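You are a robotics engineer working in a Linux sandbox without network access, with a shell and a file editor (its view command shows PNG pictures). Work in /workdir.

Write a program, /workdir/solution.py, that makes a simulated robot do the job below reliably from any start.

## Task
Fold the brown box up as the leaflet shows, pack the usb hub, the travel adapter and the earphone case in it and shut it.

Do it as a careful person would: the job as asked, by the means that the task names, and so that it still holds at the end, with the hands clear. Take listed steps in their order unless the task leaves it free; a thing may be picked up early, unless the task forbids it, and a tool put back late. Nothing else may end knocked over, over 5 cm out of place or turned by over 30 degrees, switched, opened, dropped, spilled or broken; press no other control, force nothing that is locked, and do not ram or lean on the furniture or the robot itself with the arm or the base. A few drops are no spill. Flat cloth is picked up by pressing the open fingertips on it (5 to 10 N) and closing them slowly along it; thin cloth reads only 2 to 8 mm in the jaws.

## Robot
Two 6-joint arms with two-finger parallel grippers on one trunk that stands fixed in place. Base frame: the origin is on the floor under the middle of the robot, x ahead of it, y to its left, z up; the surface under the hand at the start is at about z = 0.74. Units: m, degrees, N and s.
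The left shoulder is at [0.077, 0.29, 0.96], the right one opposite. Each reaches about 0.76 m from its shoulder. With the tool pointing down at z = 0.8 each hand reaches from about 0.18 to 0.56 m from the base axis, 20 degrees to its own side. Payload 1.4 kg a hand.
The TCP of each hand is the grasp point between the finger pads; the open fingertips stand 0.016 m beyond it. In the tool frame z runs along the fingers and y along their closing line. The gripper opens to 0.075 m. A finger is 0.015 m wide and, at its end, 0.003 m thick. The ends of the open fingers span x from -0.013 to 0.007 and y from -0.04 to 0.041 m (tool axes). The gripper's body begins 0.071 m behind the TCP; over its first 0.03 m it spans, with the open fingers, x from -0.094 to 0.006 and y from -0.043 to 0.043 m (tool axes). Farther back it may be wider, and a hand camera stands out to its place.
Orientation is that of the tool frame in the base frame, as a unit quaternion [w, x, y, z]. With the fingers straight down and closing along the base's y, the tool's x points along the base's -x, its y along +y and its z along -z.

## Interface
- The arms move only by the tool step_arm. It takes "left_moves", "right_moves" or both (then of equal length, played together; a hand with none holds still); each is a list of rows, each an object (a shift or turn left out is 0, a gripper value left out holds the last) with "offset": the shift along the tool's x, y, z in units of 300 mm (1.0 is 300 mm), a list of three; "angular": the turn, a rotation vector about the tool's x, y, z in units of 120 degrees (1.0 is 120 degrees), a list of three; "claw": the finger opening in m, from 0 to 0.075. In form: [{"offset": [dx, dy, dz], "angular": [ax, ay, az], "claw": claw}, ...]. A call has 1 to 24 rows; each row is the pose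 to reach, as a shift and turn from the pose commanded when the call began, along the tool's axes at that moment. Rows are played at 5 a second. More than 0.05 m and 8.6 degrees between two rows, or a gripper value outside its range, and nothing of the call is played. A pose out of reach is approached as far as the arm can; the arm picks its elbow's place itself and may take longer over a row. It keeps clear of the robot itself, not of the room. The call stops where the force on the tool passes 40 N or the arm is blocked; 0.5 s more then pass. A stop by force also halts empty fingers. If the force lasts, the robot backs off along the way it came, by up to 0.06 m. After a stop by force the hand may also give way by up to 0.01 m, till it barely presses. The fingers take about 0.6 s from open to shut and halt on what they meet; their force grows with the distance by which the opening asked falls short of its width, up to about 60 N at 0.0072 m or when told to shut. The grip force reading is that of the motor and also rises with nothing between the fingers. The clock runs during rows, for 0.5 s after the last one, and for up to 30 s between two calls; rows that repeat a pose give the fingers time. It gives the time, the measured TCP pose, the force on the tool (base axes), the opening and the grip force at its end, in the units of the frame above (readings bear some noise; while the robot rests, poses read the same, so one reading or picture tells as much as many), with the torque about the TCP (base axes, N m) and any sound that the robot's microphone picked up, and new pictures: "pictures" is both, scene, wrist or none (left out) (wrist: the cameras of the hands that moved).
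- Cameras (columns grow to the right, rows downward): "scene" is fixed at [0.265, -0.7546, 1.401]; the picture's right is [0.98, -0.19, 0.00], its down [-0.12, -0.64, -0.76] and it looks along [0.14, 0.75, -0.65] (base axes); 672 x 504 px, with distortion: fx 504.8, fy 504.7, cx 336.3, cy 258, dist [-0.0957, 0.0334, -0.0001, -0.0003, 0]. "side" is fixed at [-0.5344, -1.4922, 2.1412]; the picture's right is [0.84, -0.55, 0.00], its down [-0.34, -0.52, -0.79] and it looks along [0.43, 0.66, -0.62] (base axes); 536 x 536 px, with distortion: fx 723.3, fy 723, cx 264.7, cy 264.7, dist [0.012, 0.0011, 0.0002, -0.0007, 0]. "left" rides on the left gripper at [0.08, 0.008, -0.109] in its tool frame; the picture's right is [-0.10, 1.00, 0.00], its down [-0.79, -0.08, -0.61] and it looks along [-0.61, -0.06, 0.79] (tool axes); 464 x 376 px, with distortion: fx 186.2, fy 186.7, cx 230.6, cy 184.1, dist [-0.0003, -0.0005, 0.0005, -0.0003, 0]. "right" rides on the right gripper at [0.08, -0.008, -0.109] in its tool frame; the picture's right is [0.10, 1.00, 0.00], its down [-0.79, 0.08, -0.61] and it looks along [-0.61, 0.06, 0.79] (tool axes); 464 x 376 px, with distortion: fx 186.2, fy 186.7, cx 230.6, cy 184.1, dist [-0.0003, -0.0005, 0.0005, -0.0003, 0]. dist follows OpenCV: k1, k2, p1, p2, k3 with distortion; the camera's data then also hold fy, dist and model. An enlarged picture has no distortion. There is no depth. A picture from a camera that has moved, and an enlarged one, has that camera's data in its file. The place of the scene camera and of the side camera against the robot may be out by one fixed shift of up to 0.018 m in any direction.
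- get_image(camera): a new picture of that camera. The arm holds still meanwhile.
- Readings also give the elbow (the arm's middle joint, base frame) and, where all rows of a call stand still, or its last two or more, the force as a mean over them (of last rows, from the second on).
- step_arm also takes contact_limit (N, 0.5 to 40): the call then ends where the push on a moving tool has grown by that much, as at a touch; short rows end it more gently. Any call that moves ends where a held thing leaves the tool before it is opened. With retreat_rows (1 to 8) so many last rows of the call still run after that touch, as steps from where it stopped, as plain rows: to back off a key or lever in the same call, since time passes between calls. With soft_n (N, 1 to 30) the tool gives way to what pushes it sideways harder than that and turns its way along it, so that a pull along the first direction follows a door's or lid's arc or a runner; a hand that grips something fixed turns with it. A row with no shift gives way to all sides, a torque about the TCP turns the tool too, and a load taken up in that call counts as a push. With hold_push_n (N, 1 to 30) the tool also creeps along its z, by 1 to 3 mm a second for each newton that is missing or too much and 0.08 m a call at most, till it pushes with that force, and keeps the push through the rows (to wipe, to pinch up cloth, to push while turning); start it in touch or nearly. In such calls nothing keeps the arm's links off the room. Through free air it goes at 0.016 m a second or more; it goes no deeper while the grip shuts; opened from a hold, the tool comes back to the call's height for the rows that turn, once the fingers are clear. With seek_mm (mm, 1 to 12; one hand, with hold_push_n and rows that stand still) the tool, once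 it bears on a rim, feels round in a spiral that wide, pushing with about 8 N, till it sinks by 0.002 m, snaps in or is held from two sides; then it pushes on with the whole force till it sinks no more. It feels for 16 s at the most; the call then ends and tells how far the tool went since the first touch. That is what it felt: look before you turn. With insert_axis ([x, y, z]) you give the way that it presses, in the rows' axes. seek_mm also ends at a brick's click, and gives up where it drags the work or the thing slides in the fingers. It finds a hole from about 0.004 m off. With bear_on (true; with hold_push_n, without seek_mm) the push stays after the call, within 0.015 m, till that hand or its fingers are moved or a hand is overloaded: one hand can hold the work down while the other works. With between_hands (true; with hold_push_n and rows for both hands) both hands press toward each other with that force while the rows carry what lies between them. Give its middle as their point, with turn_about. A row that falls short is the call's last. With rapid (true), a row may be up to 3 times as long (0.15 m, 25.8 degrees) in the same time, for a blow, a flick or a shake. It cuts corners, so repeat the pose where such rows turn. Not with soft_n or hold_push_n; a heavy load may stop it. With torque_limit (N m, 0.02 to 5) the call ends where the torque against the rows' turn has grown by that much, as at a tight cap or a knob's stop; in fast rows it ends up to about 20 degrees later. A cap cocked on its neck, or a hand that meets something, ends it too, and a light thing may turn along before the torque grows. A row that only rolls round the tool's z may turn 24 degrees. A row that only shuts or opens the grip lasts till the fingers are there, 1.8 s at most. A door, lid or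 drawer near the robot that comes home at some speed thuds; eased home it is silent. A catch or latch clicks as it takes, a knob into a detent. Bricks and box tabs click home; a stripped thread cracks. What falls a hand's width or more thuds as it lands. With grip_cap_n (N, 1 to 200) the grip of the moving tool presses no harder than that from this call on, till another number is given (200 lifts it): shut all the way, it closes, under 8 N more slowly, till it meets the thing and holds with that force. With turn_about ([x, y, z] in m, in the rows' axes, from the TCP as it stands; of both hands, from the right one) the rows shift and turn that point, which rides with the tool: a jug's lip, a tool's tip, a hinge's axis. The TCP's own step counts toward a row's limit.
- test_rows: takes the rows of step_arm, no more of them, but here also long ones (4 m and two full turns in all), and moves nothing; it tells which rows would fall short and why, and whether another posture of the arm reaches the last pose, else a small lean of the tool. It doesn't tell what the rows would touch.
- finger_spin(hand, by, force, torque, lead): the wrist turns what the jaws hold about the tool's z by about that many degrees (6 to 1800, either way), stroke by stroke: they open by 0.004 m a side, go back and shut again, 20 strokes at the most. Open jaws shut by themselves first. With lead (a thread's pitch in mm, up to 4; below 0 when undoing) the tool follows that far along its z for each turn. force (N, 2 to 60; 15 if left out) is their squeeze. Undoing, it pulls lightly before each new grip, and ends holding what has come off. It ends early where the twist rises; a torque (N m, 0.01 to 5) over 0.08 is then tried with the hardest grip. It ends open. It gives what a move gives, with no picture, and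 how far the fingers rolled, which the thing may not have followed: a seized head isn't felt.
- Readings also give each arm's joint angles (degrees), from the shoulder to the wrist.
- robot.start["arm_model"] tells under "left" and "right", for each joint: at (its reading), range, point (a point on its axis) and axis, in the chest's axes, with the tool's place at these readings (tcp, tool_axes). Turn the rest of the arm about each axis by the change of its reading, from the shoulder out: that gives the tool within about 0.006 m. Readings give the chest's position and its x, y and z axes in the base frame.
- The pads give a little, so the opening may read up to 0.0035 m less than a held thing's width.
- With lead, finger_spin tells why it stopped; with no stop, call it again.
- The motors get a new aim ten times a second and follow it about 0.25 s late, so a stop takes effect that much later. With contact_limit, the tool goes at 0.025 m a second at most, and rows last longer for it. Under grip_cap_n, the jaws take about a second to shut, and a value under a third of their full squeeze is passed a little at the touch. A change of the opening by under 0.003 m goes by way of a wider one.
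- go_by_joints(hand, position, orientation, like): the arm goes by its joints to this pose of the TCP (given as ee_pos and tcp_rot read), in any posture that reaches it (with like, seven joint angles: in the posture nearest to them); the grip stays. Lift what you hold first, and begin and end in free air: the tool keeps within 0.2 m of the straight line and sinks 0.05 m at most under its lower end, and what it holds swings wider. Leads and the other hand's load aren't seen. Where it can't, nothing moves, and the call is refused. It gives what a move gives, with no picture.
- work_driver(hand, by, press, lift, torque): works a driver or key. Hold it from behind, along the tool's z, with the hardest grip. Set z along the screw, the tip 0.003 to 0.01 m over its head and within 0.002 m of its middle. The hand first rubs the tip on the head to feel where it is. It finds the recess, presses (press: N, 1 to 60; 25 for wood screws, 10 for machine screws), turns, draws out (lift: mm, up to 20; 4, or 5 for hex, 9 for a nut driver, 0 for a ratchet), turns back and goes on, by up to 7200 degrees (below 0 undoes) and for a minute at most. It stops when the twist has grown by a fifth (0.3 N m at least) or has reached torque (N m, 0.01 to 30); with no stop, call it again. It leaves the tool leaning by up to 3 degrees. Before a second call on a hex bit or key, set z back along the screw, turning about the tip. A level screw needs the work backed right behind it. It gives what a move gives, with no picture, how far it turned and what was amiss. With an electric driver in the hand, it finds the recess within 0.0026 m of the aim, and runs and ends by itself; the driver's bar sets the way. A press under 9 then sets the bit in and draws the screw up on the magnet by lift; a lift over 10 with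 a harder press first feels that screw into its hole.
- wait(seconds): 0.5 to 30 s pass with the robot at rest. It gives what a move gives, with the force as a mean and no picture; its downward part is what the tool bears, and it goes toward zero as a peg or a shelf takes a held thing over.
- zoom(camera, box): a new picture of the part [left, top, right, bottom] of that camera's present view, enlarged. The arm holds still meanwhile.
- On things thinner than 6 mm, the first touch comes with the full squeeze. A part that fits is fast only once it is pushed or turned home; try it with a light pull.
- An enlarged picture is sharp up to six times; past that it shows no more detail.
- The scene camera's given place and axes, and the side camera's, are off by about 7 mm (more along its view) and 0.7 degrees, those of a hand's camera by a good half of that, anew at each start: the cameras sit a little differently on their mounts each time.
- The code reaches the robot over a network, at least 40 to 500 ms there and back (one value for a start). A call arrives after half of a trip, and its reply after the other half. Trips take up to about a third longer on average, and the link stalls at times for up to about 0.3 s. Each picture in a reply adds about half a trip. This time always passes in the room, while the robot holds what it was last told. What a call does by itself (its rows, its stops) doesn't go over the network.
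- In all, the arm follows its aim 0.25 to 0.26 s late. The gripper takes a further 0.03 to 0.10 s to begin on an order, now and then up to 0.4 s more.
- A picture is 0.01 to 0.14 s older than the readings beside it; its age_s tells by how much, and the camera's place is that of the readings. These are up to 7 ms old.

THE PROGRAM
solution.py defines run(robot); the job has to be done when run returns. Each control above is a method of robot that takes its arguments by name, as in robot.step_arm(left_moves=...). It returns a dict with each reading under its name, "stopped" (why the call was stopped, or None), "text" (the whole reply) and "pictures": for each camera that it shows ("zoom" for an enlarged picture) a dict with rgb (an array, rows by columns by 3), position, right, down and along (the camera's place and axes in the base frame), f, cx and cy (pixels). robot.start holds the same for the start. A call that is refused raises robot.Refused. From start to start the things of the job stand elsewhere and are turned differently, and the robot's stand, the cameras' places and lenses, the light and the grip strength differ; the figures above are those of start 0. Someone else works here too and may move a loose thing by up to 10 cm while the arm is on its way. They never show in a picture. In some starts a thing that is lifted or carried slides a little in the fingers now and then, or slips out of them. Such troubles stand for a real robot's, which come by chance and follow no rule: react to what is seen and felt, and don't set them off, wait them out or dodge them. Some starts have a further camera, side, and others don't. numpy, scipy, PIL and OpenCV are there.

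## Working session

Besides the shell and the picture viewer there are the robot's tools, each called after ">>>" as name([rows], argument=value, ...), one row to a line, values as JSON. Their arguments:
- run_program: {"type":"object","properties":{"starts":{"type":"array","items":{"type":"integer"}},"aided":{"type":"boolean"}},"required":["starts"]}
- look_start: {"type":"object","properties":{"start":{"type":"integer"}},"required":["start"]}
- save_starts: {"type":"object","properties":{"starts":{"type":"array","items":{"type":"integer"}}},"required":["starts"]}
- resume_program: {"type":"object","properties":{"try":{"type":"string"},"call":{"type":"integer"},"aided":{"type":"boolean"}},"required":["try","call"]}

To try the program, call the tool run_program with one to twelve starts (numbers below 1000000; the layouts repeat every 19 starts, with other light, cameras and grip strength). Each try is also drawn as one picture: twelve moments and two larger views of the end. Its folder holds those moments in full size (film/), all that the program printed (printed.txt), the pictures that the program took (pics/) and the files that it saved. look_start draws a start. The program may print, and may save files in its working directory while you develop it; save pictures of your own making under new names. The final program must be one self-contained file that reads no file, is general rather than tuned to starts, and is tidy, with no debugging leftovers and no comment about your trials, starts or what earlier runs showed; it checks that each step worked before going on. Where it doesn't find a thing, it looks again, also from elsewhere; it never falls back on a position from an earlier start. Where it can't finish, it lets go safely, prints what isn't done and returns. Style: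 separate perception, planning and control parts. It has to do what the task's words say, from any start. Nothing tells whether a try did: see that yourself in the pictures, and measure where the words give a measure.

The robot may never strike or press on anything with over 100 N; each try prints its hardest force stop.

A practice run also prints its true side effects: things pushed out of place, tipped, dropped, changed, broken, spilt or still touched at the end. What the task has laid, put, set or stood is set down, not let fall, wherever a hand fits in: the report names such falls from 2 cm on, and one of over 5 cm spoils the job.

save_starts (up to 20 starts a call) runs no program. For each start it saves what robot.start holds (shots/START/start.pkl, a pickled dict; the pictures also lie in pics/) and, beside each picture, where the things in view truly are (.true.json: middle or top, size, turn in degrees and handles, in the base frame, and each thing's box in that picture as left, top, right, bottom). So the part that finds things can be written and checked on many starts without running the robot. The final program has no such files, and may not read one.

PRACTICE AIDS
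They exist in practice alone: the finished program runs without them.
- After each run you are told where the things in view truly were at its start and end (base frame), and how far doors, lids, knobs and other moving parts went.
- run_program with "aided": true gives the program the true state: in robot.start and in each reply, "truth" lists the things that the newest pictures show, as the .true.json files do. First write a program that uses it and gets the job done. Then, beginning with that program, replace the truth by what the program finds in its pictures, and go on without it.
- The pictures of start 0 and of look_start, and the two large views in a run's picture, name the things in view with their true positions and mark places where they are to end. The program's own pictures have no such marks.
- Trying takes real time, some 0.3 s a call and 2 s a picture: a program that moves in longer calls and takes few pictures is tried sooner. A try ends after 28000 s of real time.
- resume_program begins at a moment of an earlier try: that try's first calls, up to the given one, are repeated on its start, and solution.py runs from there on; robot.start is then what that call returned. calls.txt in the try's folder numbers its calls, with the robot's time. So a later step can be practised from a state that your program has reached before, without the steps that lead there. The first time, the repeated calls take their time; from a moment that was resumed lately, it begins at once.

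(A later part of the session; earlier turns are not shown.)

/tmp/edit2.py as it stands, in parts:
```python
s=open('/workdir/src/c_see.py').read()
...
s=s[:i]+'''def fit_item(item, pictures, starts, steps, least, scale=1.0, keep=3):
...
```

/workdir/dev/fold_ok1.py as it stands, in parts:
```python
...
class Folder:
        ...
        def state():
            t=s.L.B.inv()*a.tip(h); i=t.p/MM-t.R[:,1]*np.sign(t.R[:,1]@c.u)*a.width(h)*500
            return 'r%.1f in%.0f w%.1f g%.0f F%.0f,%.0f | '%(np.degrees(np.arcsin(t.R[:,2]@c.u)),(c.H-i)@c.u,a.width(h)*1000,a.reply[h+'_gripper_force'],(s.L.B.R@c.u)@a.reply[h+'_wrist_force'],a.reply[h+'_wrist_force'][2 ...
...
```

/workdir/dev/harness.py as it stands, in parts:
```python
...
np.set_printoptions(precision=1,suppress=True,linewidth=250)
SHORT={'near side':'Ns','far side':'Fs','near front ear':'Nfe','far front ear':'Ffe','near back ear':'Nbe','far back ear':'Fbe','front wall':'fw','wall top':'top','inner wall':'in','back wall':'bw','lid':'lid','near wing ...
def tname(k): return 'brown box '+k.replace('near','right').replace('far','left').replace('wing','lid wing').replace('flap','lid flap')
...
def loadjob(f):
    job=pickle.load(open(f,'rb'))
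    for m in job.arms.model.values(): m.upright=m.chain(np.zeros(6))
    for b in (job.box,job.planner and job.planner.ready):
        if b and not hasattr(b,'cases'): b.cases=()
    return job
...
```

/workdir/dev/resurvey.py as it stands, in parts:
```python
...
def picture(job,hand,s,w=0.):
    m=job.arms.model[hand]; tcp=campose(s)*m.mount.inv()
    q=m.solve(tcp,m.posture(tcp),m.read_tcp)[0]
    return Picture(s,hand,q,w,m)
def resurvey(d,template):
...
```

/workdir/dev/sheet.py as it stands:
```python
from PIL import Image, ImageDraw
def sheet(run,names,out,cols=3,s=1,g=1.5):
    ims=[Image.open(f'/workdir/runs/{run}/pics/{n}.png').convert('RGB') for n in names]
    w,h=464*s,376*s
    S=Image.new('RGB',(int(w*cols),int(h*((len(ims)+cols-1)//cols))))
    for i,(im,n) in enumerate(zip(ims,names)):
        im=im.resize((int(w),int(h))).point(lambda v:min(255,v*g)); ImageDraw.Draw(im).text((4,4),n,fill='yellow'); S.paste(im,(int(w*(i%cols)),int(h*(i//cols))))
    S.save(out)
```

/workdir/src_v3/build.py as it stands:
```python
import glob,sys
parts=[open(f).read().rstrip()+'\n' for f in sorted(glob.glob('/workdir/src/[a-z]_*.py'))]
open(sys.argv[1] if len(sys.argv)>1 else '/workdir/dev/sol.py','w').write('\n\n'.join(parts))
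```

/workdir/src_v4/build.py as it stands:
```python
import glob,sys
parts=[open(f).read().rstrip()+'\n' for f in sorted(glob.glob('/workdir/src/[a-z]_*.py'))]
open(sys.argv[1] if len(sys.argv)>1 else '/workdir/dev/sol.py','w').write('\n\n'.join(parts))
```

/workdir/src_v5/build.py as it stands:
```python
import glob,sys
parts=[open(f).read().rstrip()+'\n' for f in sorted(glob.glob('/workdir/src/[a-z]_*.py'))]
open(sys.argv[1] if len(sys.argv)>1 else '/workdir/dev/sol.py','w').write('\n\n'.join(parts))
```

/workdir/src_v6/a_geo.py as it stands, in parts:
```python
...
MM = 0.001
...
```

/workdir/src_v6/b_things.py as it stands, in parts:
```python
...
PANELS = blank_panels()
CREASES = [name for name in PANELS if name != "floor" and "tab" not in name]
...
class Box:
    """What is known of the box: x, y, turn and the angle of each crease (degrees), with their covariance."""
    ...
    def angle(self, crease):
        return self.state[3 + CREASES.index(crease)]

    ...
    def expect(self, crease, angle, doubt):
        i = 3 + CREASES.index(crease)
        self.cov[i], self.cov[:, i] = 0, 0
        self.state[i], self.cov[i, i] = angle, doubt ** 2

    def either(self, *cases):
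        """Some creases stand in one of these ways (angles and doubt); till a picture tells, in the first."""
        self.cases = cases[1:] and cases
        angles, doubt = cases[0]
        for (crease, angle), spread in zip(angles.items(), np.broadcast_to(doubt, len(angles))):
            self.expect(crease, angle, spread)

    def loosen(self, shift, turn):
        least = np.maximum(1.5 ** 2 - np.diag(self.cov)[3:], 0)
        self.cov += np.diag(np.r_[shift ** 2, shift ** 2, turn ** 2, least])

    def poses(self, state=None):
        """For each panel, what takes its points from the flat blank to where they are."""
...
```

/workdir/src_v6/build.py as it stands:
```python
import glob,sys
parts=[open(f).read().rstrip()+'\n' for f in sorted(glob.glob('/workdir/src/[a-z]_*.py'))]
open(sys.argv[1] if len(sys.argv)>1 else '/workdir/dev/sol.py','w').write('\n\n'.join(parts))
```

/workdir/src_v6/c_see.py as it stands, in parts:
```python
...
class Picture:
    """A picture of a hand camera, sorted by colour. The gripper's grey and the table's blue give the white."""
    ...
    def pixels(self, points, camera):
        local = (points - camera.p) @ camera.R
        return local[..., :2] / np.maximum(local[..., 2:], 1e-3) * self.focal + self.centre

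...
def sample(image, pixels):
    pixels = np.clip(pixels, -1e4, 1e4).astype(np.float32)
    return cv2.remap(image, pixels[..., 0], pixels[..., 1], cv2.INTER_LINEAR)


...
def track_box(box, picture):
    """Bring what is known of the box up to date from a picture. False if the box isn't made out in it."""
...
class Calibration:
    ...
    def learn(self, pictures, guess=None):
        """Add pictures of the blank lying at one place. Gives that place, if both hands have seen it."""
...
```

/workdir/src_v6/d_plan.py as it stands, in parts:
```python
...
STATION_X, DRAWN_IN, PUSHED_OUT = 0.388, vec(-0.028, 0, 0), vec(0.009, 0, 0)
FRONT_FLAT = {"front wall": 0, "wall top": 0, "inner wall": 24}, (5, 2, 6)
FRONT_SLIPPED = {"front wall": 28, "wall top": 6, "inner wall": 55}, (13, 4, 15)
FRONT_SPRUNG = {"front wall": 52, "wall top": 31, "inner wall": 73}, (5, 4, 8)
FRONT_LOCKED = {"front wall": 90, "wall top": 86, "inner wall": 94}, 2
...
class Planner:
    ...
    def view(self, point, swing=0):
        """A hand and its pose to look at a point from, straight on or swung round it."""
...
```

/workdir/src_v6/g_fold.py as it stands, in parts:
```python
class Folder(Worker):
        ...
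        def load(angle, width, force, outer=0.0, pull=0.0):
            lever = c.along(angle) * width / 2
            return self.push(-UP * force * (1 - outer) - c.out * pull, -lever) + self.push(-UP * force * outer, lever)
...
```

View /tmp/a.png

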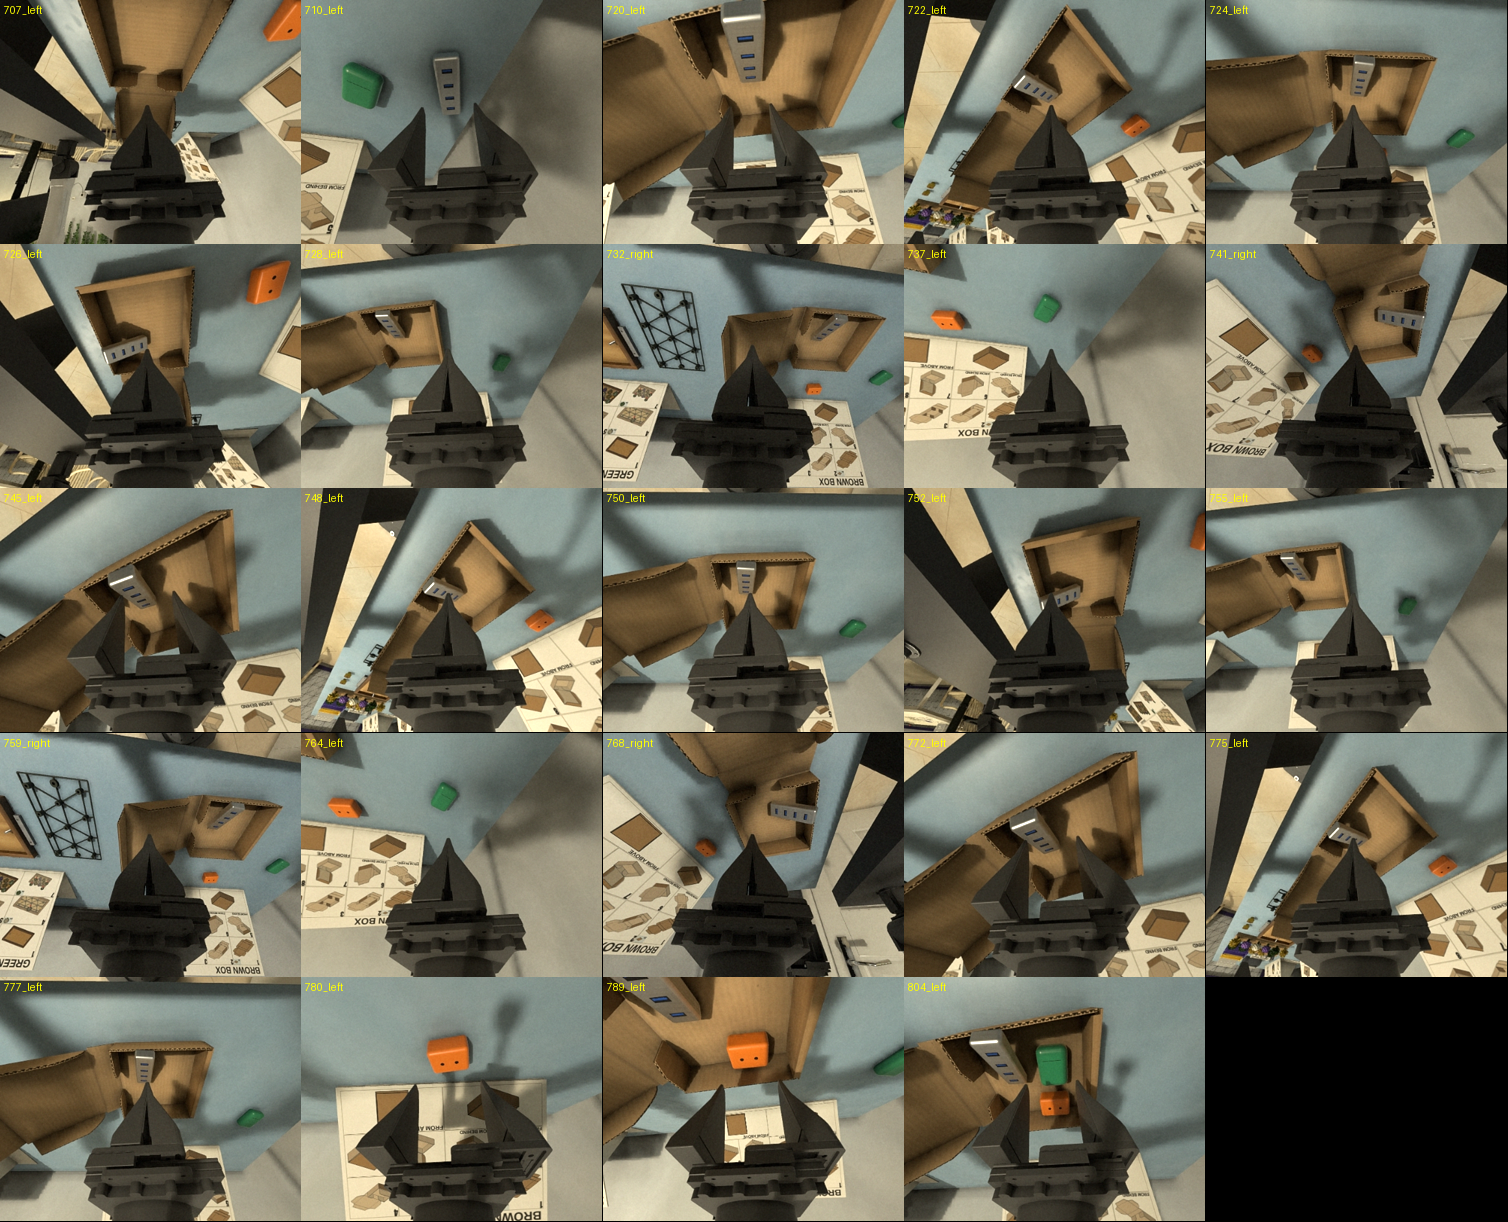

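```bash
cd /workdir; sed -n 1,150p src/c_see.py | sed -n '1,128p'; grep -n "def sprung" -A6 src/*.py; grep -n "KEPT" src/*.py | head -3; ls runs/106_start82/pics | grep png | sort -n | tr '\n' ' '; echo;  ls runs/106_start105/pics | grep png | sort -n | head -70| tr '\n' ' '
```

```text
# ---------------------------------------------------------------- perception

def finger_solids(opening):
    """The gripper's fingers and body as convex lumps in the tool frame."""
    finger = [(x, opening * 500 + y, z) for x, ys, z in [(8, (0, 3), 17), (-8, (0, 3), 17), (10, (0, 27), -39),
                                                         (-102, (0, 18), -39), (12, (0, 27), -62)] for y in ys]
    body = [(x, y, z) for x, wide, z in [(-5, 60, -50), (-102, 60, -50), (-5, 60, -90), (30, 25, -130)]
            for y in (-wide, wide)]
    return [np.array(finger) * MM, np.array(finger) * (1, -1, 1) * MM, np.array(body) * MM]


class Picture:
    """A picture of a hand camera, sorted by colour. The gripper's grey and the table's blue give the white."""

    def __init__(self, shot, hand, joints, opening, model):
        self.hand, self.joints, self.model, self.patches = hand, joints, model, {}
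        self.focal, self.centre = vec(shot["f"], shot.get("fy", shot["f"])), vec(shot["cx"], shot["cy"])
        lens = np.array([[self.focal[0], 0, self.centre[0]], [0, self.focal[1], self.centre[1]], [0, 0, 1]])
        self.rgb = cv2.undistort(shot["rgb"], lens, np.array(shot.get("dist", np.zeros(5)), float))
        self.shape = self.rgb.shape[:2]
        self.clear = cv2.erode(1 - self.draw(finger_solids(opening), model.mount), np.ones((9, 9)), borderValue=0) > 0
        soft = np.log(cv2.GaussianBlur(self.rgb.astype(np.float32), (0, 0), 1.0) + 2)
        warm, green = soft[..., 0] - soft[..., 2], soft[..., 1] - (soft[..., 0] + soft[..., 2]) / 2
        lit = self.clear & (soft.mean(-1) > np.log(15))
        u, v = self.centre.astype(int)
        grey = np.median(warm[v + 115:v + 180, u - 35:u + 35])
        blue = lit & (warm < grey - 0.2)
        if blue.sum() < 2000:
            warm, green = warm - grey + 0.35, green - 0.07
        else:
            warm, green = warm - np.median(warm[blue]), green - np.median(green[blue])
        plain = lit & (np.abs(green) < 0.16)
        self.light = cv2.GaussianBlur(self.rgb.mean(-1, dtype=np.float32), (0, 0), 0.7)
        self.warm = warm
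        self.lines = self.light < 0.72 * cv2.morphologyEx(self.light, cv2.MORPH_CLOSE, np.ones((9, 9)))
        self.masks = {"table": plain & (warm < 0.17), "grey": plain & (warm >= 0.17) & (warm < 0.53),
                      "card": plain & (warm >= 0.53) & (warm < 1.2), "orange": lit & (warm > 1.25),
                      "green": lit & (green > 0.22) & (warm < 0.6)}

    @property
    def camera(self):
        return self.model.camera(self.joints)

    def pixels(self, points, camera):
        local = (points - camera.p) @ camera.R
        return local[..., :2] / np.maximum(local[..., 2:], 1e-3) * self.focal + self.centre

    def ground(self, pixels, height=0.0):
        """Where the rays through these pixels meet the level at that height over the table."""
        camera = self.camera
        rays = np.c_[(np.atleast_2d(pixels) - self.centre) / self.focal, np.ones(len(np.atleast_2d(pixels)))] @ camera.R.T
        return camera.p + rays * ((TABLE_Z + height - camera.p[2]) / np.minimum(rays[:, 2], -1e-3))[:, None]

    def draw(self, solids, camera, scale=1.0):
        """The silhouette of convex solids."""
        mask = np.zeros([int(n * scale) for n in self.shape], np.uint8)
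        for solid in solids:
            depth = (solid - camera.p) @ camera.R[:, 2] - 0.02
            if depth.max() <= 0:
                continue
            if depth.min() <= 0:
                a, b, da, db = solid[depth > 0, None], solid[depth <= 0], depth[depth > 0, None], depth[depth <= 0]
                solid = np.vstack([a[:, 0], (a + (b - a) * (da / (da - db))[..., None]).reshape(-1, 3)])
            corners = np.round(((self.pixels(solid, camera) + 0.5) * scale - 0.5) * 8).astype(np.int32)
            cv2.fillConvexPoly(mask, cv2.convexHull(corners), 1, shift=3)
        return mask

    def filled(self, colour):
        """The patches of a colour without thin fringes and without small holes."""
        if colour not in self.patches:
            mask = self.masks[colour].view(np.uint8)
            if colour == "grey":
                card = cv2.morphologyEx(self.masks["card"].view(np.uint8), cv2.MORPH_OPEN, np.ones((3, 3)))
                mask = mask & (1 - cv2.dilate(card, np.ones((3, 3))))
            rims, nesting = cv2.findContours(cv2.morphologyEx(mask, cv2.MORPH_OPEN, np.ones((3, 3))),
                                             cv2.RETR_CCOMP, cv2.CHAIN_APPROX_SIMPLE)
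            holes = [r for i, r in enumerate(rims) if nesting[0, i, 3] >= 0 and cv2.contourArea(r) < 500]
            mask = cv2.drawContours(mask.copy(), holes, -1, 1, cv2.FILLED)
            self.patches[colour] = cv2.morphologyEx(mask, cv2.MORPH_CLOSE, np.ones((5, 5)))
        return self.patches[colour]

    def votes(self, colour, against, scale):
        """For each pixel, what speaks for and against its belonging to a thing of that colour."""
        mine = self.masks[colour] if colour == "card" else self.filled(colour)
        votes = np.where(mine, 1, -sum(self.masks[c] for c in against).astype(np.float32))
        return cv2.resize(votes, [int(n * scale) for n in self.shape[::-1]], interpolation=cv2.INTER_AREA) / scale ** 2


def sample(image, pixels):
    pixels = np.clip(pixels, -1e4, 1e4).astype(np.float32)
    return cv2.remap(image, pixels[..., 0], pixels[..., 1], cv2.INTER_LINEAR)


def climb(score, start, steps, least):
    """Pattern search for the best score; each step is halved till it is below its least."""
    best, value, steps = np.array(start, float), score(start), np.array(steps, float)
    for _ in range(40):
        moving = np.flatnonzero(steps >= least)
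        if not len(moving):
            break
        before = value
        for i in moving:
            for sign in (1, -1):
                trial = best.copy()
                trial[i] += sign * steps[i]
                got = score(trial)
                if got > value:
                    best, value = trial, got
                    break
        if value == before:
            steps /= 2
    return best, value


def overlap(thing, pictures, colour, against, scale):
    """A function that tells how well the thing, in a given state, covers its colour in these pictures."""
    views = [(p, p.camera, p.votes(colour, against, scale)) for p in pictures]

    def score(state):
        solids = thing.solids(state)
        return sum(float(np.vdot(votes, p.draw(solids, camera, scale))) for p, camera, votes in views)
    return score


def search_box(box, pictures, reach, turn):
    """Put the box where its silhouette matches best, within that shift and turn of its present place."""
    score = overlap(box, pictures, "card", ["table", "grey"], 0.25)
    shifts, flat = np.arange(-reach, reach + 1e-6, 0.05), np.zeros(len(CREASES))
src/d_plan.py:335:def sprung(angle):
src/d_plan.py-336-    """Where a crease springs back to from this angle."""
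src/d_plan.py-337-    return KEPT * (angle - 13)
src/d_plan.py-338-
src/d_plan.py-339-
src/d_plan.py-340-def wall_point(wall, top, inner):
src/d_plan.py-341-    """Where a leaning fingertip takes the inner wall near its edge, at these angles of the three creases (y, z in mm)."""
src/d_plan.py:332:KEPT = 0.64
src/d_plan.py:337:    return KEPT * (angle - 13)
src/g_fold.py:124:                top = min(highest, felt + (least + 2.5 - angle) / KEPT)
000_left.png 000_right.png 000_scene.png 000_side.png 004_left.png 005_right.png 008_left.png 009_right.png 011_left.png 012_right.png 015_left.png 016_right.png 018_left.png 019_right.png 023_left.png 024_right.png 028_left.png 029_right.png 036_left.png 047_left.png 049_left.png 060_left.png 066_right.png 079_right.png 084_left.png 096_left.png 098_left.png 106_left.png 113_left.png 120_left.png 123_left.png 124_right.png 126_left.png 127_right.png 129_left.png 130_right.png 133_left.png 134_right.png 137_left.png 138_right.png 141_left.png 142_right.png 146_left.png 147_right.png 149_left.png 150_right.png 156_left.png 167_left.png 179_left.png 190_left.png 193_left.png 203_left.png 205_left.png 217_left.png 219_left.png 237_left.png 239_left.png 267_left.png 270_left.png 298_left.png 305_left.png 311_left.png 317_left.png 326_left.png 329_left.png 340_left.png 342_left.png 358_left.png 361_left.png 384_left.png 387_left.png 410_left.png 417_left.png 427_left.png 439_left.png 448_right.png 460_right.png 471_left.png 484_left.png 493_right.png 506_right.png 510_left.png 516_left.png 521_left.png 553_left.png 556_left.png 589_left.png 592_left.png 622_left.png 625_left.png 
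000_left.png 000_right.png 000_scene.png 000_side.png 004_left.png 005_right.png 008_left.png 009_right.png 011_left.png 012_right.png 015_left.png 016_right.png 018_left.png 019_right.png 023_left.png 024_right.png 028_left.png 029_right.png 035_left.png 049_left.png 052_left.png 065_left.png 067_left.png 075_left.png 083_left.png 085_left.png 086_right.png 089_left.png 090_right.png 092_left.png 093_right.png 096_left.png 097_right.png 100_left.png 101_right.png 104_left.png 105_right.png 108_left.png 109_right.png 112_left.png 113_right.png 119_left.png 131_left.png 143_left.png 154_left.png 157_left.png 167_left.png 170_left.png 181_left.png 184_left.png 202_left.png 204_left.png 233_left.png 236_left.png 265_left.png 271_left.png 276_left.png 287_left.png 291_left.png 301_left.png 304_left.png 320_left.png 322_left.png 345_left.png 352_left.png 362_left.png 374_left.png 387_right.png 399_right.png 411_left.png 
```

```bash
cd /workdir; python src/build.py; cat > dev/rebuild.py <<'E'
import sys; sys.path.insert(0,'/workdir/dev')
from resurvey import *
def shot(d,name):
    f=f'{d}/pics/{name}.png'; s=json.load(open(f[:-3]+'json')); s['rgb']=np.array(Image.open(f).convert('RGB')); return s
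def pic(job,d,name,w=0.): return picture(job,name.split('_')[1],shot(d,name),w)
def rebuilt(d):
    job,pics,ok=resurvey(d,'/workdir/runs/105_start67/at_25.pkl')
    names=[os.path.basename(f)[:-4] for f in sorted(glob.glob(d+'/pics/*.png'),key=lambda f:int(os.path.basename(f).split('_')[0]))][18:]
    i=next(i for i in range(len(names)) if all(('left','right')[j%2] in names[i+j] for j in range(16)) and int(names[i+1].split('_')[0])==int(names[i].split('_')[0])+1)
    place=job.calibration.learn([pic(job,d,n) for n in names[i:i+16]],job.station+DRAWN_IN); job.box=Box(*place)
    job.robot=job.arms.robot=None
    return job,names[i+16:]
if __name__=='__main__':
    for r in sys.argv[1:]:
        job,names=rebuilt('/workdir/runs/'+r); print(job.station,job.box.state[:3],names[:3]); pickle.dump(job,open('/workdir/dev/j_%s.pkl'%r,'wb'))
E
(python dev/rebuild.py 106_start82 & python dev/rebuild.py 106_start105; wait); python -c "
import sys; sys.path.insert(0,'dev')
from sheet import sheet
sheet('106_start82',['410_left','417_left','427_left','439_left','448_right','460_right','471_left','484_left','493_right','506_right','510_left','516_left'],'/tmp/a.png',cols=4,s=0.8,g=1.4)
"
```

```text
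[0.4 0.1 0. ] [0.4 0.  1. ] ['156_left', '167_left', '179_left']
[0.4 0.1 0. ] [0.4 0.1 4.2] ['119_left', '131_left', '143_left']
```

View /tmp/a.png

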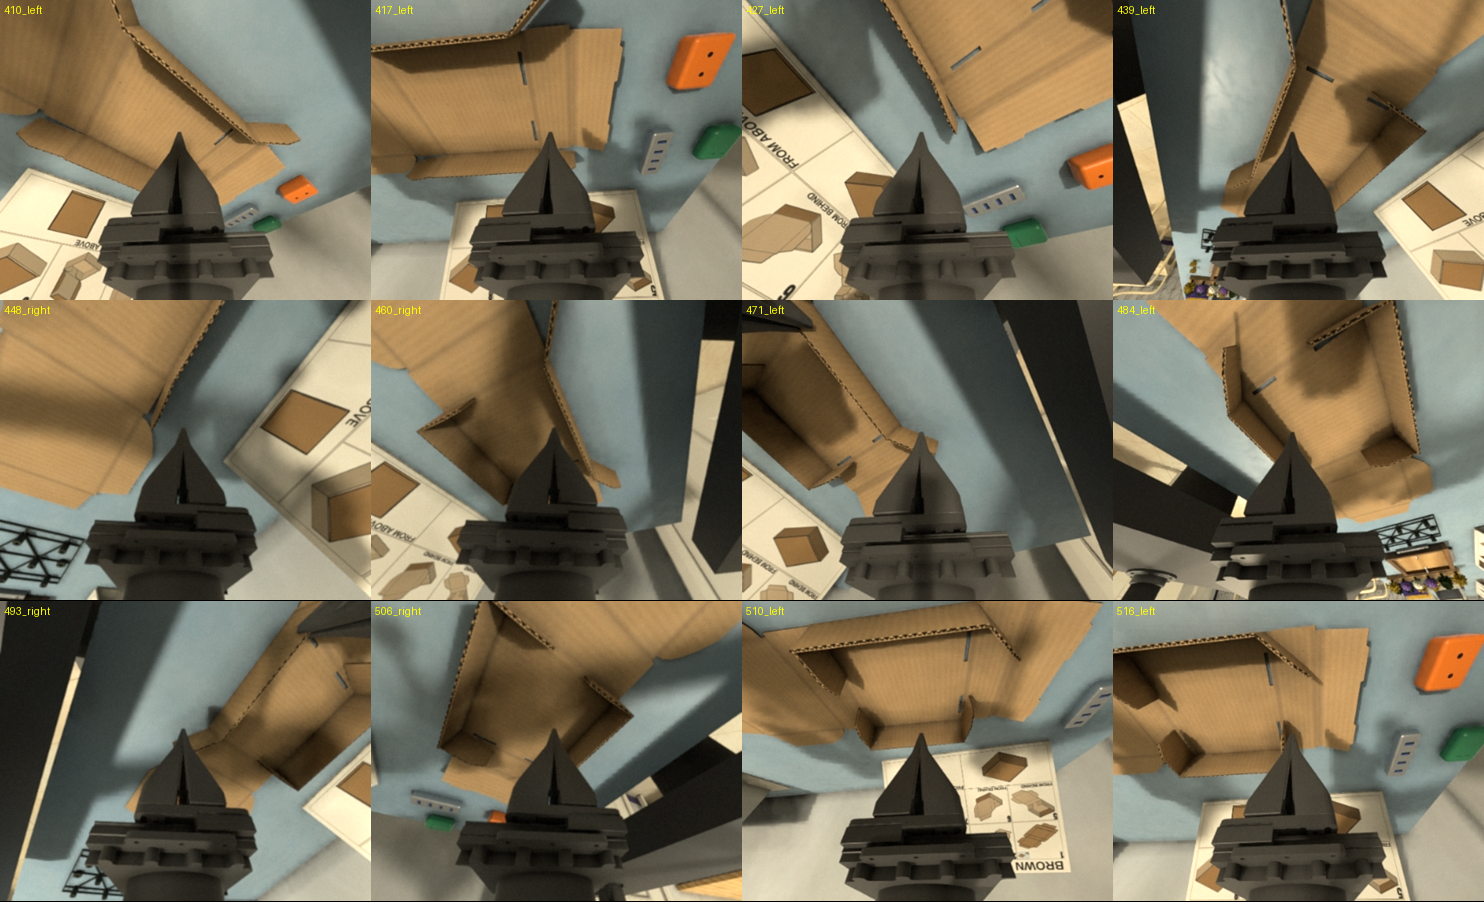

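```bash
cd /workdir; cat dev/t_conf.py | head -40; ls runs | tail -60 | tr '\n' ' '; ls runs/101_*/end.pkl runs/103_*/end.pkl runs/09[5-9]_*/end.pkl runs/100_*/end.pkl 2>/dev/null | tr '\n' ' '
```

```text
import sys; sys.path.insert(0,'/workdir/dev')
from t_hub import *
def one(d):
    job=loadjob(d+'/end.pkl'); fs=list(shots(d,999)); out=[]; n=0
    L=[int(x) for x in re.findall(r'\[(\d+) \d+\]  move ',open(d+'/log.txt').read())]; N=[int(x) for x in re.findall(r'\[(\d+) \d+\]   now ',open(d+'/log.txt').read())]
    calls=[l.split() for l in open(d+'/calls.txt')]; gi=[int(c[0]) for c in calls if c[-1]=='get_image']
    if len(gi)!=len(fs): return d+' mismatch %d %d'%(len(gi),len(fs))
    by=dict(zip(gi,fs)); names=re.findall(r'\]  move (\w+)',open(d+'/log.txt').read())
    for rec in job.pics:
        w=[nm for a,b,nm in zip(L,N,names) if a<rec['n']<=b]
        if not w: continue
        k=['usb','tra','ear'].index(w[0]); f,h,s=by[rec['n']]; m=job.arms.model[h]; m.errors=rec['errors']; p=Picture(s,h,rec['q'],rec['w'],m); R=[]
        for M in (old,sol):
            it=M.Item(*M.ITEMS[k]); it.state,it.foot=rec['items'][k][0].copy(),rec['items'][k][1]; R.append(it.state if M.confirm_item(it,[p]) else None)
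        n+=1
        if (R[0] is None)!=(R[1] is None): out.append('%s@%d old %s new %s'%(w[0],rec['n'],R[0] is not None,R[1] is not None))
        elif R[0] is not None and (err(*R)[0]>2.5 or err(*R)[1]>4): out.append('%s@%d d %.0f/%.0f'%(w[0],rec['n'],*err(*R)))
    pics=[Picture(s,h,r['q'],r['w'],job.arms.model[h]) for r,(f,h,s) in zip(job.pics[:14],fs)]
    for h in HANDS: job.arms.model[h].errors=[r for r in job.pics[14:] if r['hand']==h][0]['errors']
    for k in (1,2):
        R=[]
        for M in (old,sol):
            it=M.Item(*M.ITEMS[k]); M.find_item(it,pics,lambda x,y:0.); R.append(it.state)
        if R[1] is None or err(*R)[0]>2 or err(*R)[1]>4: out.append('survey %d %s'%(k,R))
    return '%s %d %s'%(d[-11:],n,out)
for r in Pool(2).imap(one,sorted(glob.glob('/workdir/runs/103_*')+glob.glob('/workdir/runs/101_*'))): print(r,flush=True)
101_start20 101_start21 101_start25 101_start26 101_start27 101_start30 101_start33 101_start34 101_start35 101_start36 101_start37 102_start38 102_start39 102_start40 102_start41 102_start42 102_start43 102_start44 102_start46 102_start47 102_start48 102_start50 102_start51 103_start45 103_start49 103_start52 103_start53 103_start54 103_start55 103_start56 103_start57 103_start58 103_start60 103_start61 103_start63 104_start59 104_start62 104_start64 104_start65 104_start66 104_start67 104_start68 104_start71 104_start72 104_start73 104_start74 104_start75 105_start67 106_start105 106_start76 106_start77 106_start79 106_start80 106_start81 106_start82 106_start86 106_start88 106_start89 106_start90 106_start93 runs/095_start0/end.pkl runs/096_start11/end.pkl runs/096_start12/end.pkl runs/096_start14/end.pkl runs/096_start15/end.pkl runs/096_start16/end.pkl runs/096_start17/end.pkl runs/096_start18/end.pkl runs/096_start2/end.pkl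 runs/096_start6/end.pkl runs/096_start7/end.pkl runs/096_start8/end.pkl runs/096_start9/end.pkl runs/098_start0/end.pkl runs/098_start1/end.pkl runs/098_start10/end.pkl runs/098_start12/end.pkl runs/098_start13/end.pkl runs/098_start14/end.pkl runs/098_start3/end.pkl runs/098_start4/end.pkl runs/098_start5/end.pkl runs/098_start6/end.pkl runs/098_start7/end.pkl runs/098_start9/end.pkl runs/101_start19/end.pkl runs/101_start20/end.pkl runs/101_start21/end.pkl runs/101_start25/end.pkl runs/101_start26/end.pkl runs/101_start27/end.pkl runs/101_start30/end.pkl runs/101_start33/end.pkl runs/101_start34/end.pkl runs/101_start35/end.pkl runs/101_start36/end.pkl runs/101_start37/end.pkl runs/103_start45/end.pkl runs/103_start49/end.pkl runs/103_start52/end.pkl runs/103_start53/end.pkl runs/103_start54/end.pkl runs/103_start55/end.pkl runs/103_start56/end.pkl runs/103_start57/end.pkl runs/103_start58/end.pkl runs/103_start60/end.pkl runs/103_start61/end.pkl runs/103_start63/end.pkl 
```

```bash
cd /workdir; cat > dev/eardata.py <<'E'
import sys,re; sys.path.insert(0,'/workdir/dev')
from rebuild import *
from multiprocessing import Pool
def one(d):
    try: job=loadjob(d+'/end.pkl')
    except Exception as e: return []
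    fs=[f for f in sorted(glob.glob(d+'/pics/*.png'),key=lambda f:int(os.path.basename(f).split('_')[0])) if '000_' not in f and ('left' in f or 'right' in f)]
    calls=[l.split() for l in open(d+'/calls.txt')]; gi=[int(c[0]) for c in calls if c[-1]=='get_image']
    if len(gi)!=len(fs): return []
    by=dict(zip(gi,fs)); st={int(b):int(a) for a,b in re.findall(r'\[(\d+) \d+\] STEP (\d+)',open(d+'/log.txt').read())}
    if 11 not in st or 6 not in st: return []
    out=[]
    for rec in job.pics:
        if st[6]<rec['n']<=st[11]:
            step=max(k for k in st if st[k]<rec['n']); last=not any(rec['n']<r['n']<=st[step+1] for r in job.pics)
            m=copy.deepcopy(job.arms.model[rec['hand']]); m.errors=rec['errors']; s=shot(d,os.path.basename(by[rec['n']])[:-4]); p=Picture(s,rec['hand'],rec['q'],rec['w'],m)
            box=rec['box']; box.cases=getattr(box,'cases',()); ok=track_box(box,p)
            out.append(dict(d=d[-11:],f=by[rec['n']],step=step,last=last,ok=ok,box=box,m=m,q=rec['q'],w=rec['w'],hand=rec['hand'],truth={k:rec['truth'][tname(k)]['now'] for k in SHORT if tname(k) in rec['truth']}))
    return out
if __name__=='__main__':
    D=sum(Pool(2).map(one,sorted(glob.glob('/workdir/runs/103_*')+glob.glob('/workdir/runs/101_*'))),[]); pickle.dump(D,open('/workdir/dev/ears.pkl','wb')); print(len(D))
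E
time python dev/eardata.py
cat > dev/t_ear.py <<'E'
import sys,re; sys.path.insert(0,'/workdir/dev')
from rebuild import *
def flutes(box,name,picture):
    panel,i=PANELS[name],3+CREASES.index(name)
    angles=np.arange(-50,126,2.0); corner=panel.corners[np.abs(panel.corners[:,0])>0.129][:,:2]
    k,e=np.sign(corner[0])
    edge=np.array([[(k*129.7,e*y,z) for y in np.arange(91,120,0.5)] for z in (-1,0.5,1.5,2.5,4)])*MM
    level=np.log(picture.light+2); out=[]
    for a in angles:
        state=box.state.copy(); state[i]=a
        at=picture.pixels(box.poses(state)[name](edge),picture.camera)
        line=sample(level,at); ripple=np.abs(line-cv2.blur(line,(15,1)))*sample(picture.clear.view(np.uint8),at)
        out.append(np.median(ripple,1).max())
    return angles,np.array(out)
def load(r):
    s=json.load(open(r['f'][:-3]+'json')); s['rgb']=np.array(Image.open(r['f']).convert('RGB')); return Picture(s,r['hand'],r['q'],r['w'],r['m'])
if __name__=='__main__':
    D=pickle.load(open('/workdir/dev/ears.pkl','rb')); N={6:'far front ear',7:'far back ear',8:'near front ear',9:'near back ear'}
    for st in N:
        o=[]
        for r in D:
            if r['step']==st and r['last']:
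                a,s=flutes(r['box'],N[st],load(r)); j=s.argmax(); o.append('%.0f/%.0f/%.0f(%.0f,%.0f)'%(r['truth'].get(N[st],-99),r['box'].angle(N[st]),a[j],s[j]*1000,s[np.abs(a-a[j])>16].max()*1000))
        print(N[st],*o)
E
python dev/t_ear.py
```

```text
267
far front ear 84/84/82(125,25) 84/83/82(121,44) 88/85/86(153,24) 84/83/84(155,86) 84/83/82(114,32) 82/82/80(118,24) 84/84/82(195,19) 82/82/80(52,29) 82/81/80(152,16) 84/83/82(86,34) 83/82/84(188,18) 84/84/82(132,27) 82/82/80(173,29) 82/82/80(85,14) 84/84/86(54,20) 82/82/82(118,21) 84/85/84(54,28) 84/84/82(67,19) 81/81/80(201,19) 86/83/84(88,13) 83/82/80(107,86) 84/84/82(145,25)
far back ear 92/89/92(155,28) 91/85/92(151,45) 90/89/90(92,42) 92/89/94(75,49) 91/86/92(83,39) 92/89/90(135,12) 91/89/90(117,25) 92/89/92(83,13) 90/87/90(188,37) 91/87/90(128,68) 92/87/92(124,27) 92/87/92(224,26) 91/86/90(182,18) 91/89/90(114,15) 92/88/92(100,25) 90/86/90(112,23) 91/89/92(169,32) 92/89/92(110,19) 92/89/92(172,21) 90/89/90(163,29) 90/88/90(228,66) 91/89/92(54,19)
near front ear 87/88/88(144,45) 87/86/86(175,61) 88/84/88(250,69) 85/86/82(237,70) 85/85/84(166,69) 86/86/86(203,71) 88/87/88(192,45) 86/86/108(88,75) 87/85/86(209,52) 88/88/88(118,41) 85/86/84(234,54) 85/85/84(153,64) 86/81/84(246,70) 87/83/84(135,85) 87/85/86(109,49) 88/84/90(206,47) 86/87/86(89,73) 87/86/86(116,49) 84/85/86(223,36) 86/86/86(107,74) 88/87/88(102,39) 86/85/86(248,64)
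near back ear 93/88/90(194,68) 93/90/90(215,51) 91/89/90(139,52) 92/89/88(114,67) 93/90/92(136,59) 90/91/88(178,34) 90/89/90(132,42) 92/91/92(130,62) 92/90/92(194,63) 92/94/90(142,61) 91/88/90(183,43) 92/90/92(338,63) 90/88/88(277,60) 91/89/90(190,42) 94/90/92(170,73) 92/88/90(151,60) 92/91/90(236,83) 91/89/88(167,65) 90/88/90(240,51) 94/88/92(194,67) 92/89/90(206,61) 90/90/88(80,53)
real	0m16.093s
user	0m30.078s
sys	0m0.454s
```

```bash
cd /workdir; cat > dev/t_ear2.py <<'E'
import sys,re; sys.path.insert(0,'/workdir/dev')
from t_ear import *
job=loadjob('/workdir/dev/j_106_start82.pkl'); d='/workdir/runs/106_start82'
b=Box(*job.station); 
for c,a in {'near side':88,'far side':88,'inner wall':24,'far front ear':83,'far back ear':89,'near front ear':83,'near back ear':-10}.items(): b.expect(c,a,6)
b.loosen(0.02,4)
for n in ['484_left','506_right','510_left','516_left','521_left','553_left','556_left','589_left','592_left']:
    if n[:3]=='506': b.expect('near back ear',90,6)
    if n[:3] in('553','589'): b.either(FRONT_SPRUNG, FRONT_SLIPPED, FRONT_FLAT, FRONT_LOCKED)
    p=pic(job,d,n); b.loosen(.006,2); ok=track_box(b,p); o=[]
    for e in ['near front ear','far front ear']:
        a,s=flutes(b,e,p); j=s.argmax(); o.append('%.0f/%.0f(%.0f,%.0f)'%(b.angle(e),a[j],s[j]*1000,s[np.abs(a-a[j])>16].max()*1000))
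    print(n,ok,b.state[:3]*[1000,1000,1],*o,[round(b.angle(c)) for c in FRONT_FLAT[0]])
D=pickle.load(open('/workdir/dev/ears.pkl','rb'))
for e in ['near front ear','far front ear']:
  for which in (0,1):
    o=[]
    for dd in sorted({r['d'] for r in D}):
        R=[r for r in D if r['d']==dd and r['step']==10]; r=R[0] if which==0 else R[-2]
        a,s=flutes(r['box'],e,load(r)); j=s.argmax(); o.append('%.0f/%.0f(%.0f,%.0f)'%(r['truth'].get(e,-99),a[j],s[j]*1000,s[np.abs(a-a[j])>16].max()*1000))
    print(e,which,*o)
N={6:'far front ear',7:'far back ear',8:'near front ear',9:'near back ear'}
for st in N:
    o=[]
    for dd in sorted({r['d'] for r in D}):
        R=[r for r in D if r['d']==dd and r['step']==st]; r=R[-2]
        a,s=flutes(r['box'],N[st],load(r)); j=s.argmax(); o.append('%.0f/%.0f/%.0f(%.0f,%.0f)'%(r['truth'].get(N[st],-99),r['box'].angle(N[st]),a[j],s[j]*1000,s[np.abs(a-a[j])>16].max()*1000))
    print('before',N[st],*o)
E
python dev/t_ear2.py
```

```text
484_left True [395.7  36.7  -4.3] 83/42(127,39) 83/84(317,60) [1, 1, 26]
506_right True [398.9  40.6  -3.4] 83/-50(0,0) 85/82(47,16) [2, 1, 26]
510_left True [401.5  41.6  -3.5] 83/42(246,39) 84/82(20,9) [1, 1, 26]
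516_left True [382.2  47.4  -0. ] 83/42(242,90) 84/-50(0,0) [2, 1, 25]
521_left True [383.3  49.7   0. ] 83/42(142,42) 84/84(43,7) [1, 1, 25]
553_left True [385.9  50.7   0.4] 83/44(253,29) 84/84(19,8) [4, 1, 26]
556_left True [382.7  46.9   0.2] 83/44(168,51) 84/84(43,16) [3, 1, 26]
589_left True [387.7  41.3   0.2] 83/66(231,38) 84/88(16,10) [11, 7, 74]
592_left True [384.9  38.1  -0.1] 83/66(171,39) 84/84(55,19) [10, 7, 74]
near front ear 0 87/88(253,35) 87/88(284,32) 88/86(258,24) 85/84(312,31) 85/84(261,26) 86/84(260,31) 87/88(291,32) 86/84(158,27) 87/86(272,31) 88/88(239,21) 85/86(343,35) 85/84(257,39) 85/86(307,34) 86/86(188,21) 86/88(177,21) 88/88(256,30) 86/86(160,23) 87/84(191,23) 84/82(336,30) 86/86(185,20) 88/88(258,26) 86/86(290,26)
near front ear 1 87/86(158,65) 87/88(157,60) 88/88(150,46) 85/88(166,68) 85/84(129,37) 86/86(159,40) 87/88(183,76) 86/84(83,48) 87/88(167,58) 88/90(129,58) 85/86(171,73) 85/86(150,57) 85/86(144,44) 86/86(112,46) 86/86(106,49) 88/86(154,49) 86/86(84,40) 87/88(113,40) 84/84(210,62) 86/88(87,41) 88/88(125,41) 86/86(173,60)
far front ear 0 84/84(19,8) 84/78(18,12) 87/88(30,12) 84/80(25,24) 84/78(17,10) 76/74(21,11) 84/82(42,12) 82/90(18,14) 81/78(27,10) 83/80(19,14) 83/80(31,8) 84/80(19,14) 76/76(14,9) 82/74(17,7) 84/84(8,7) 82/74(24,10) 84/120(13,9) 84/80(8,8) 81/82(25,13) 86/88(10,7) 82/124(17,13) 84/78(25,14)
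far front ear 1 84/84(60,17) 84/82(54,19) 87/88(69,16) 84/86(78,19) 84/86(43,11) 76/74(39,15) 84/84(80,28) 82/86(18,14) 81/82(63,24) 83/84(48,16) 83/84(73,11) 84/82(58,27) 76/80(51,10) 82/86(30,12) 84/80(12,5) 82/80(52,13) 84/90(22,12) 84/88(26,7) 81/82(28,9) 86/94(22,9) 82/84(34,11) 84/84(36,9)
before far front ear -0/0/-2(234,37) -0/0/-2(239,35) -9/-9/-12(264,42) -0/0/0(256,38) -2/-2/-4(253,34) -7/-6/-8(231,41) -11/-10/-12(282,32) -5/-5/-6(145,32) -4/-3/-4(257,43) -7/-6/-6(241,35) -5/-5/-6(238,35) -9/-9/-10(280,47) -6/-5/-8(250,42) -8/-8/-6(178,33) -0/0/-2(168,28) -3/-3/-4(268,35) -0/0/-2(133,27) -0/0/0(202,30) -6/-6/-8(317,54) -4/-3/-4(187,21) -9/-8/-8(215,25) -5/-4/-4(284,50)
before far back ear -0/0/-2(226,35) -0/-0/-2(243,29) -9/-9/-8(202,50) -0/1/0(186,38) -2/-2/0(172,27) -6/-6/-8(236,45) -11/-11/-12(229,37) -5/-6/-4(148,29) -4/-3/-2(322,35) -7/-7/-6(235,44) -5/-5/-6(229,32) -9/-9/-8(342,75) -6/-6/-4(261,31) -8/-8/-8(237,34) -0/0/-2(154,26) -3/-3/-2(221,26) -0/0/0(312,34) -0/0/2(188,34) -6/-7/-8(253,55) -4/-3/-2(288,26) -9/-8/-10(281,65) -5/-5/-6(93,27)
before near front ear -8/-8/-8(149,18) -10/-10/-10(126,28) -35/-36/98(26,20) -9/-9/-10(140,39) -36/-37/112(24,14) -10/-11/-10(103,25) -9/-9/-6(185,37) -20/-20/-16(23,16) -12/-11/-12(141,25) -4/-4/-4(125,24) -6/-6/-6(193,25) -8/-9/-8(154,43) -6/-6/-8(145,38) -31/-32/118(15,8) -22/-23/-26(37,21) -12/-12/-10(61,26) -28/-29/-34(29,14) -10/-10/-10(92,25) -8/-8/-8(169,25) -38/-39/110(14,6) -4/8/-4(123,33) -9/-10/-10(59,49)
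before near back ear -8/-7/-8(175,32) -10/-10/-10(188,27) -35/-35/114(12,12) -9/-9/-12(82,42) -36/-36/90(22,18) -10/-10/-10(142,26) -9/-8/-8(94,40) -20/-18/-22(69,12) -11/-11/-14(190,28) -4/-4/-6(143,45) -6/-4/-6(146,33) -8/-7/-8(207,25) -6/-3/-8(199,21) -31/-30/-36(26,9) -22/-21/-20(31,15) -12/-11/-12(94,30) -28/-28/48(29,18) -10/-10/-10(119,23) -8/-8/-10(175,25) -38/-37/40(14,13) -4/-4/-6(205,45) -9/-9/-14(46,36)
```

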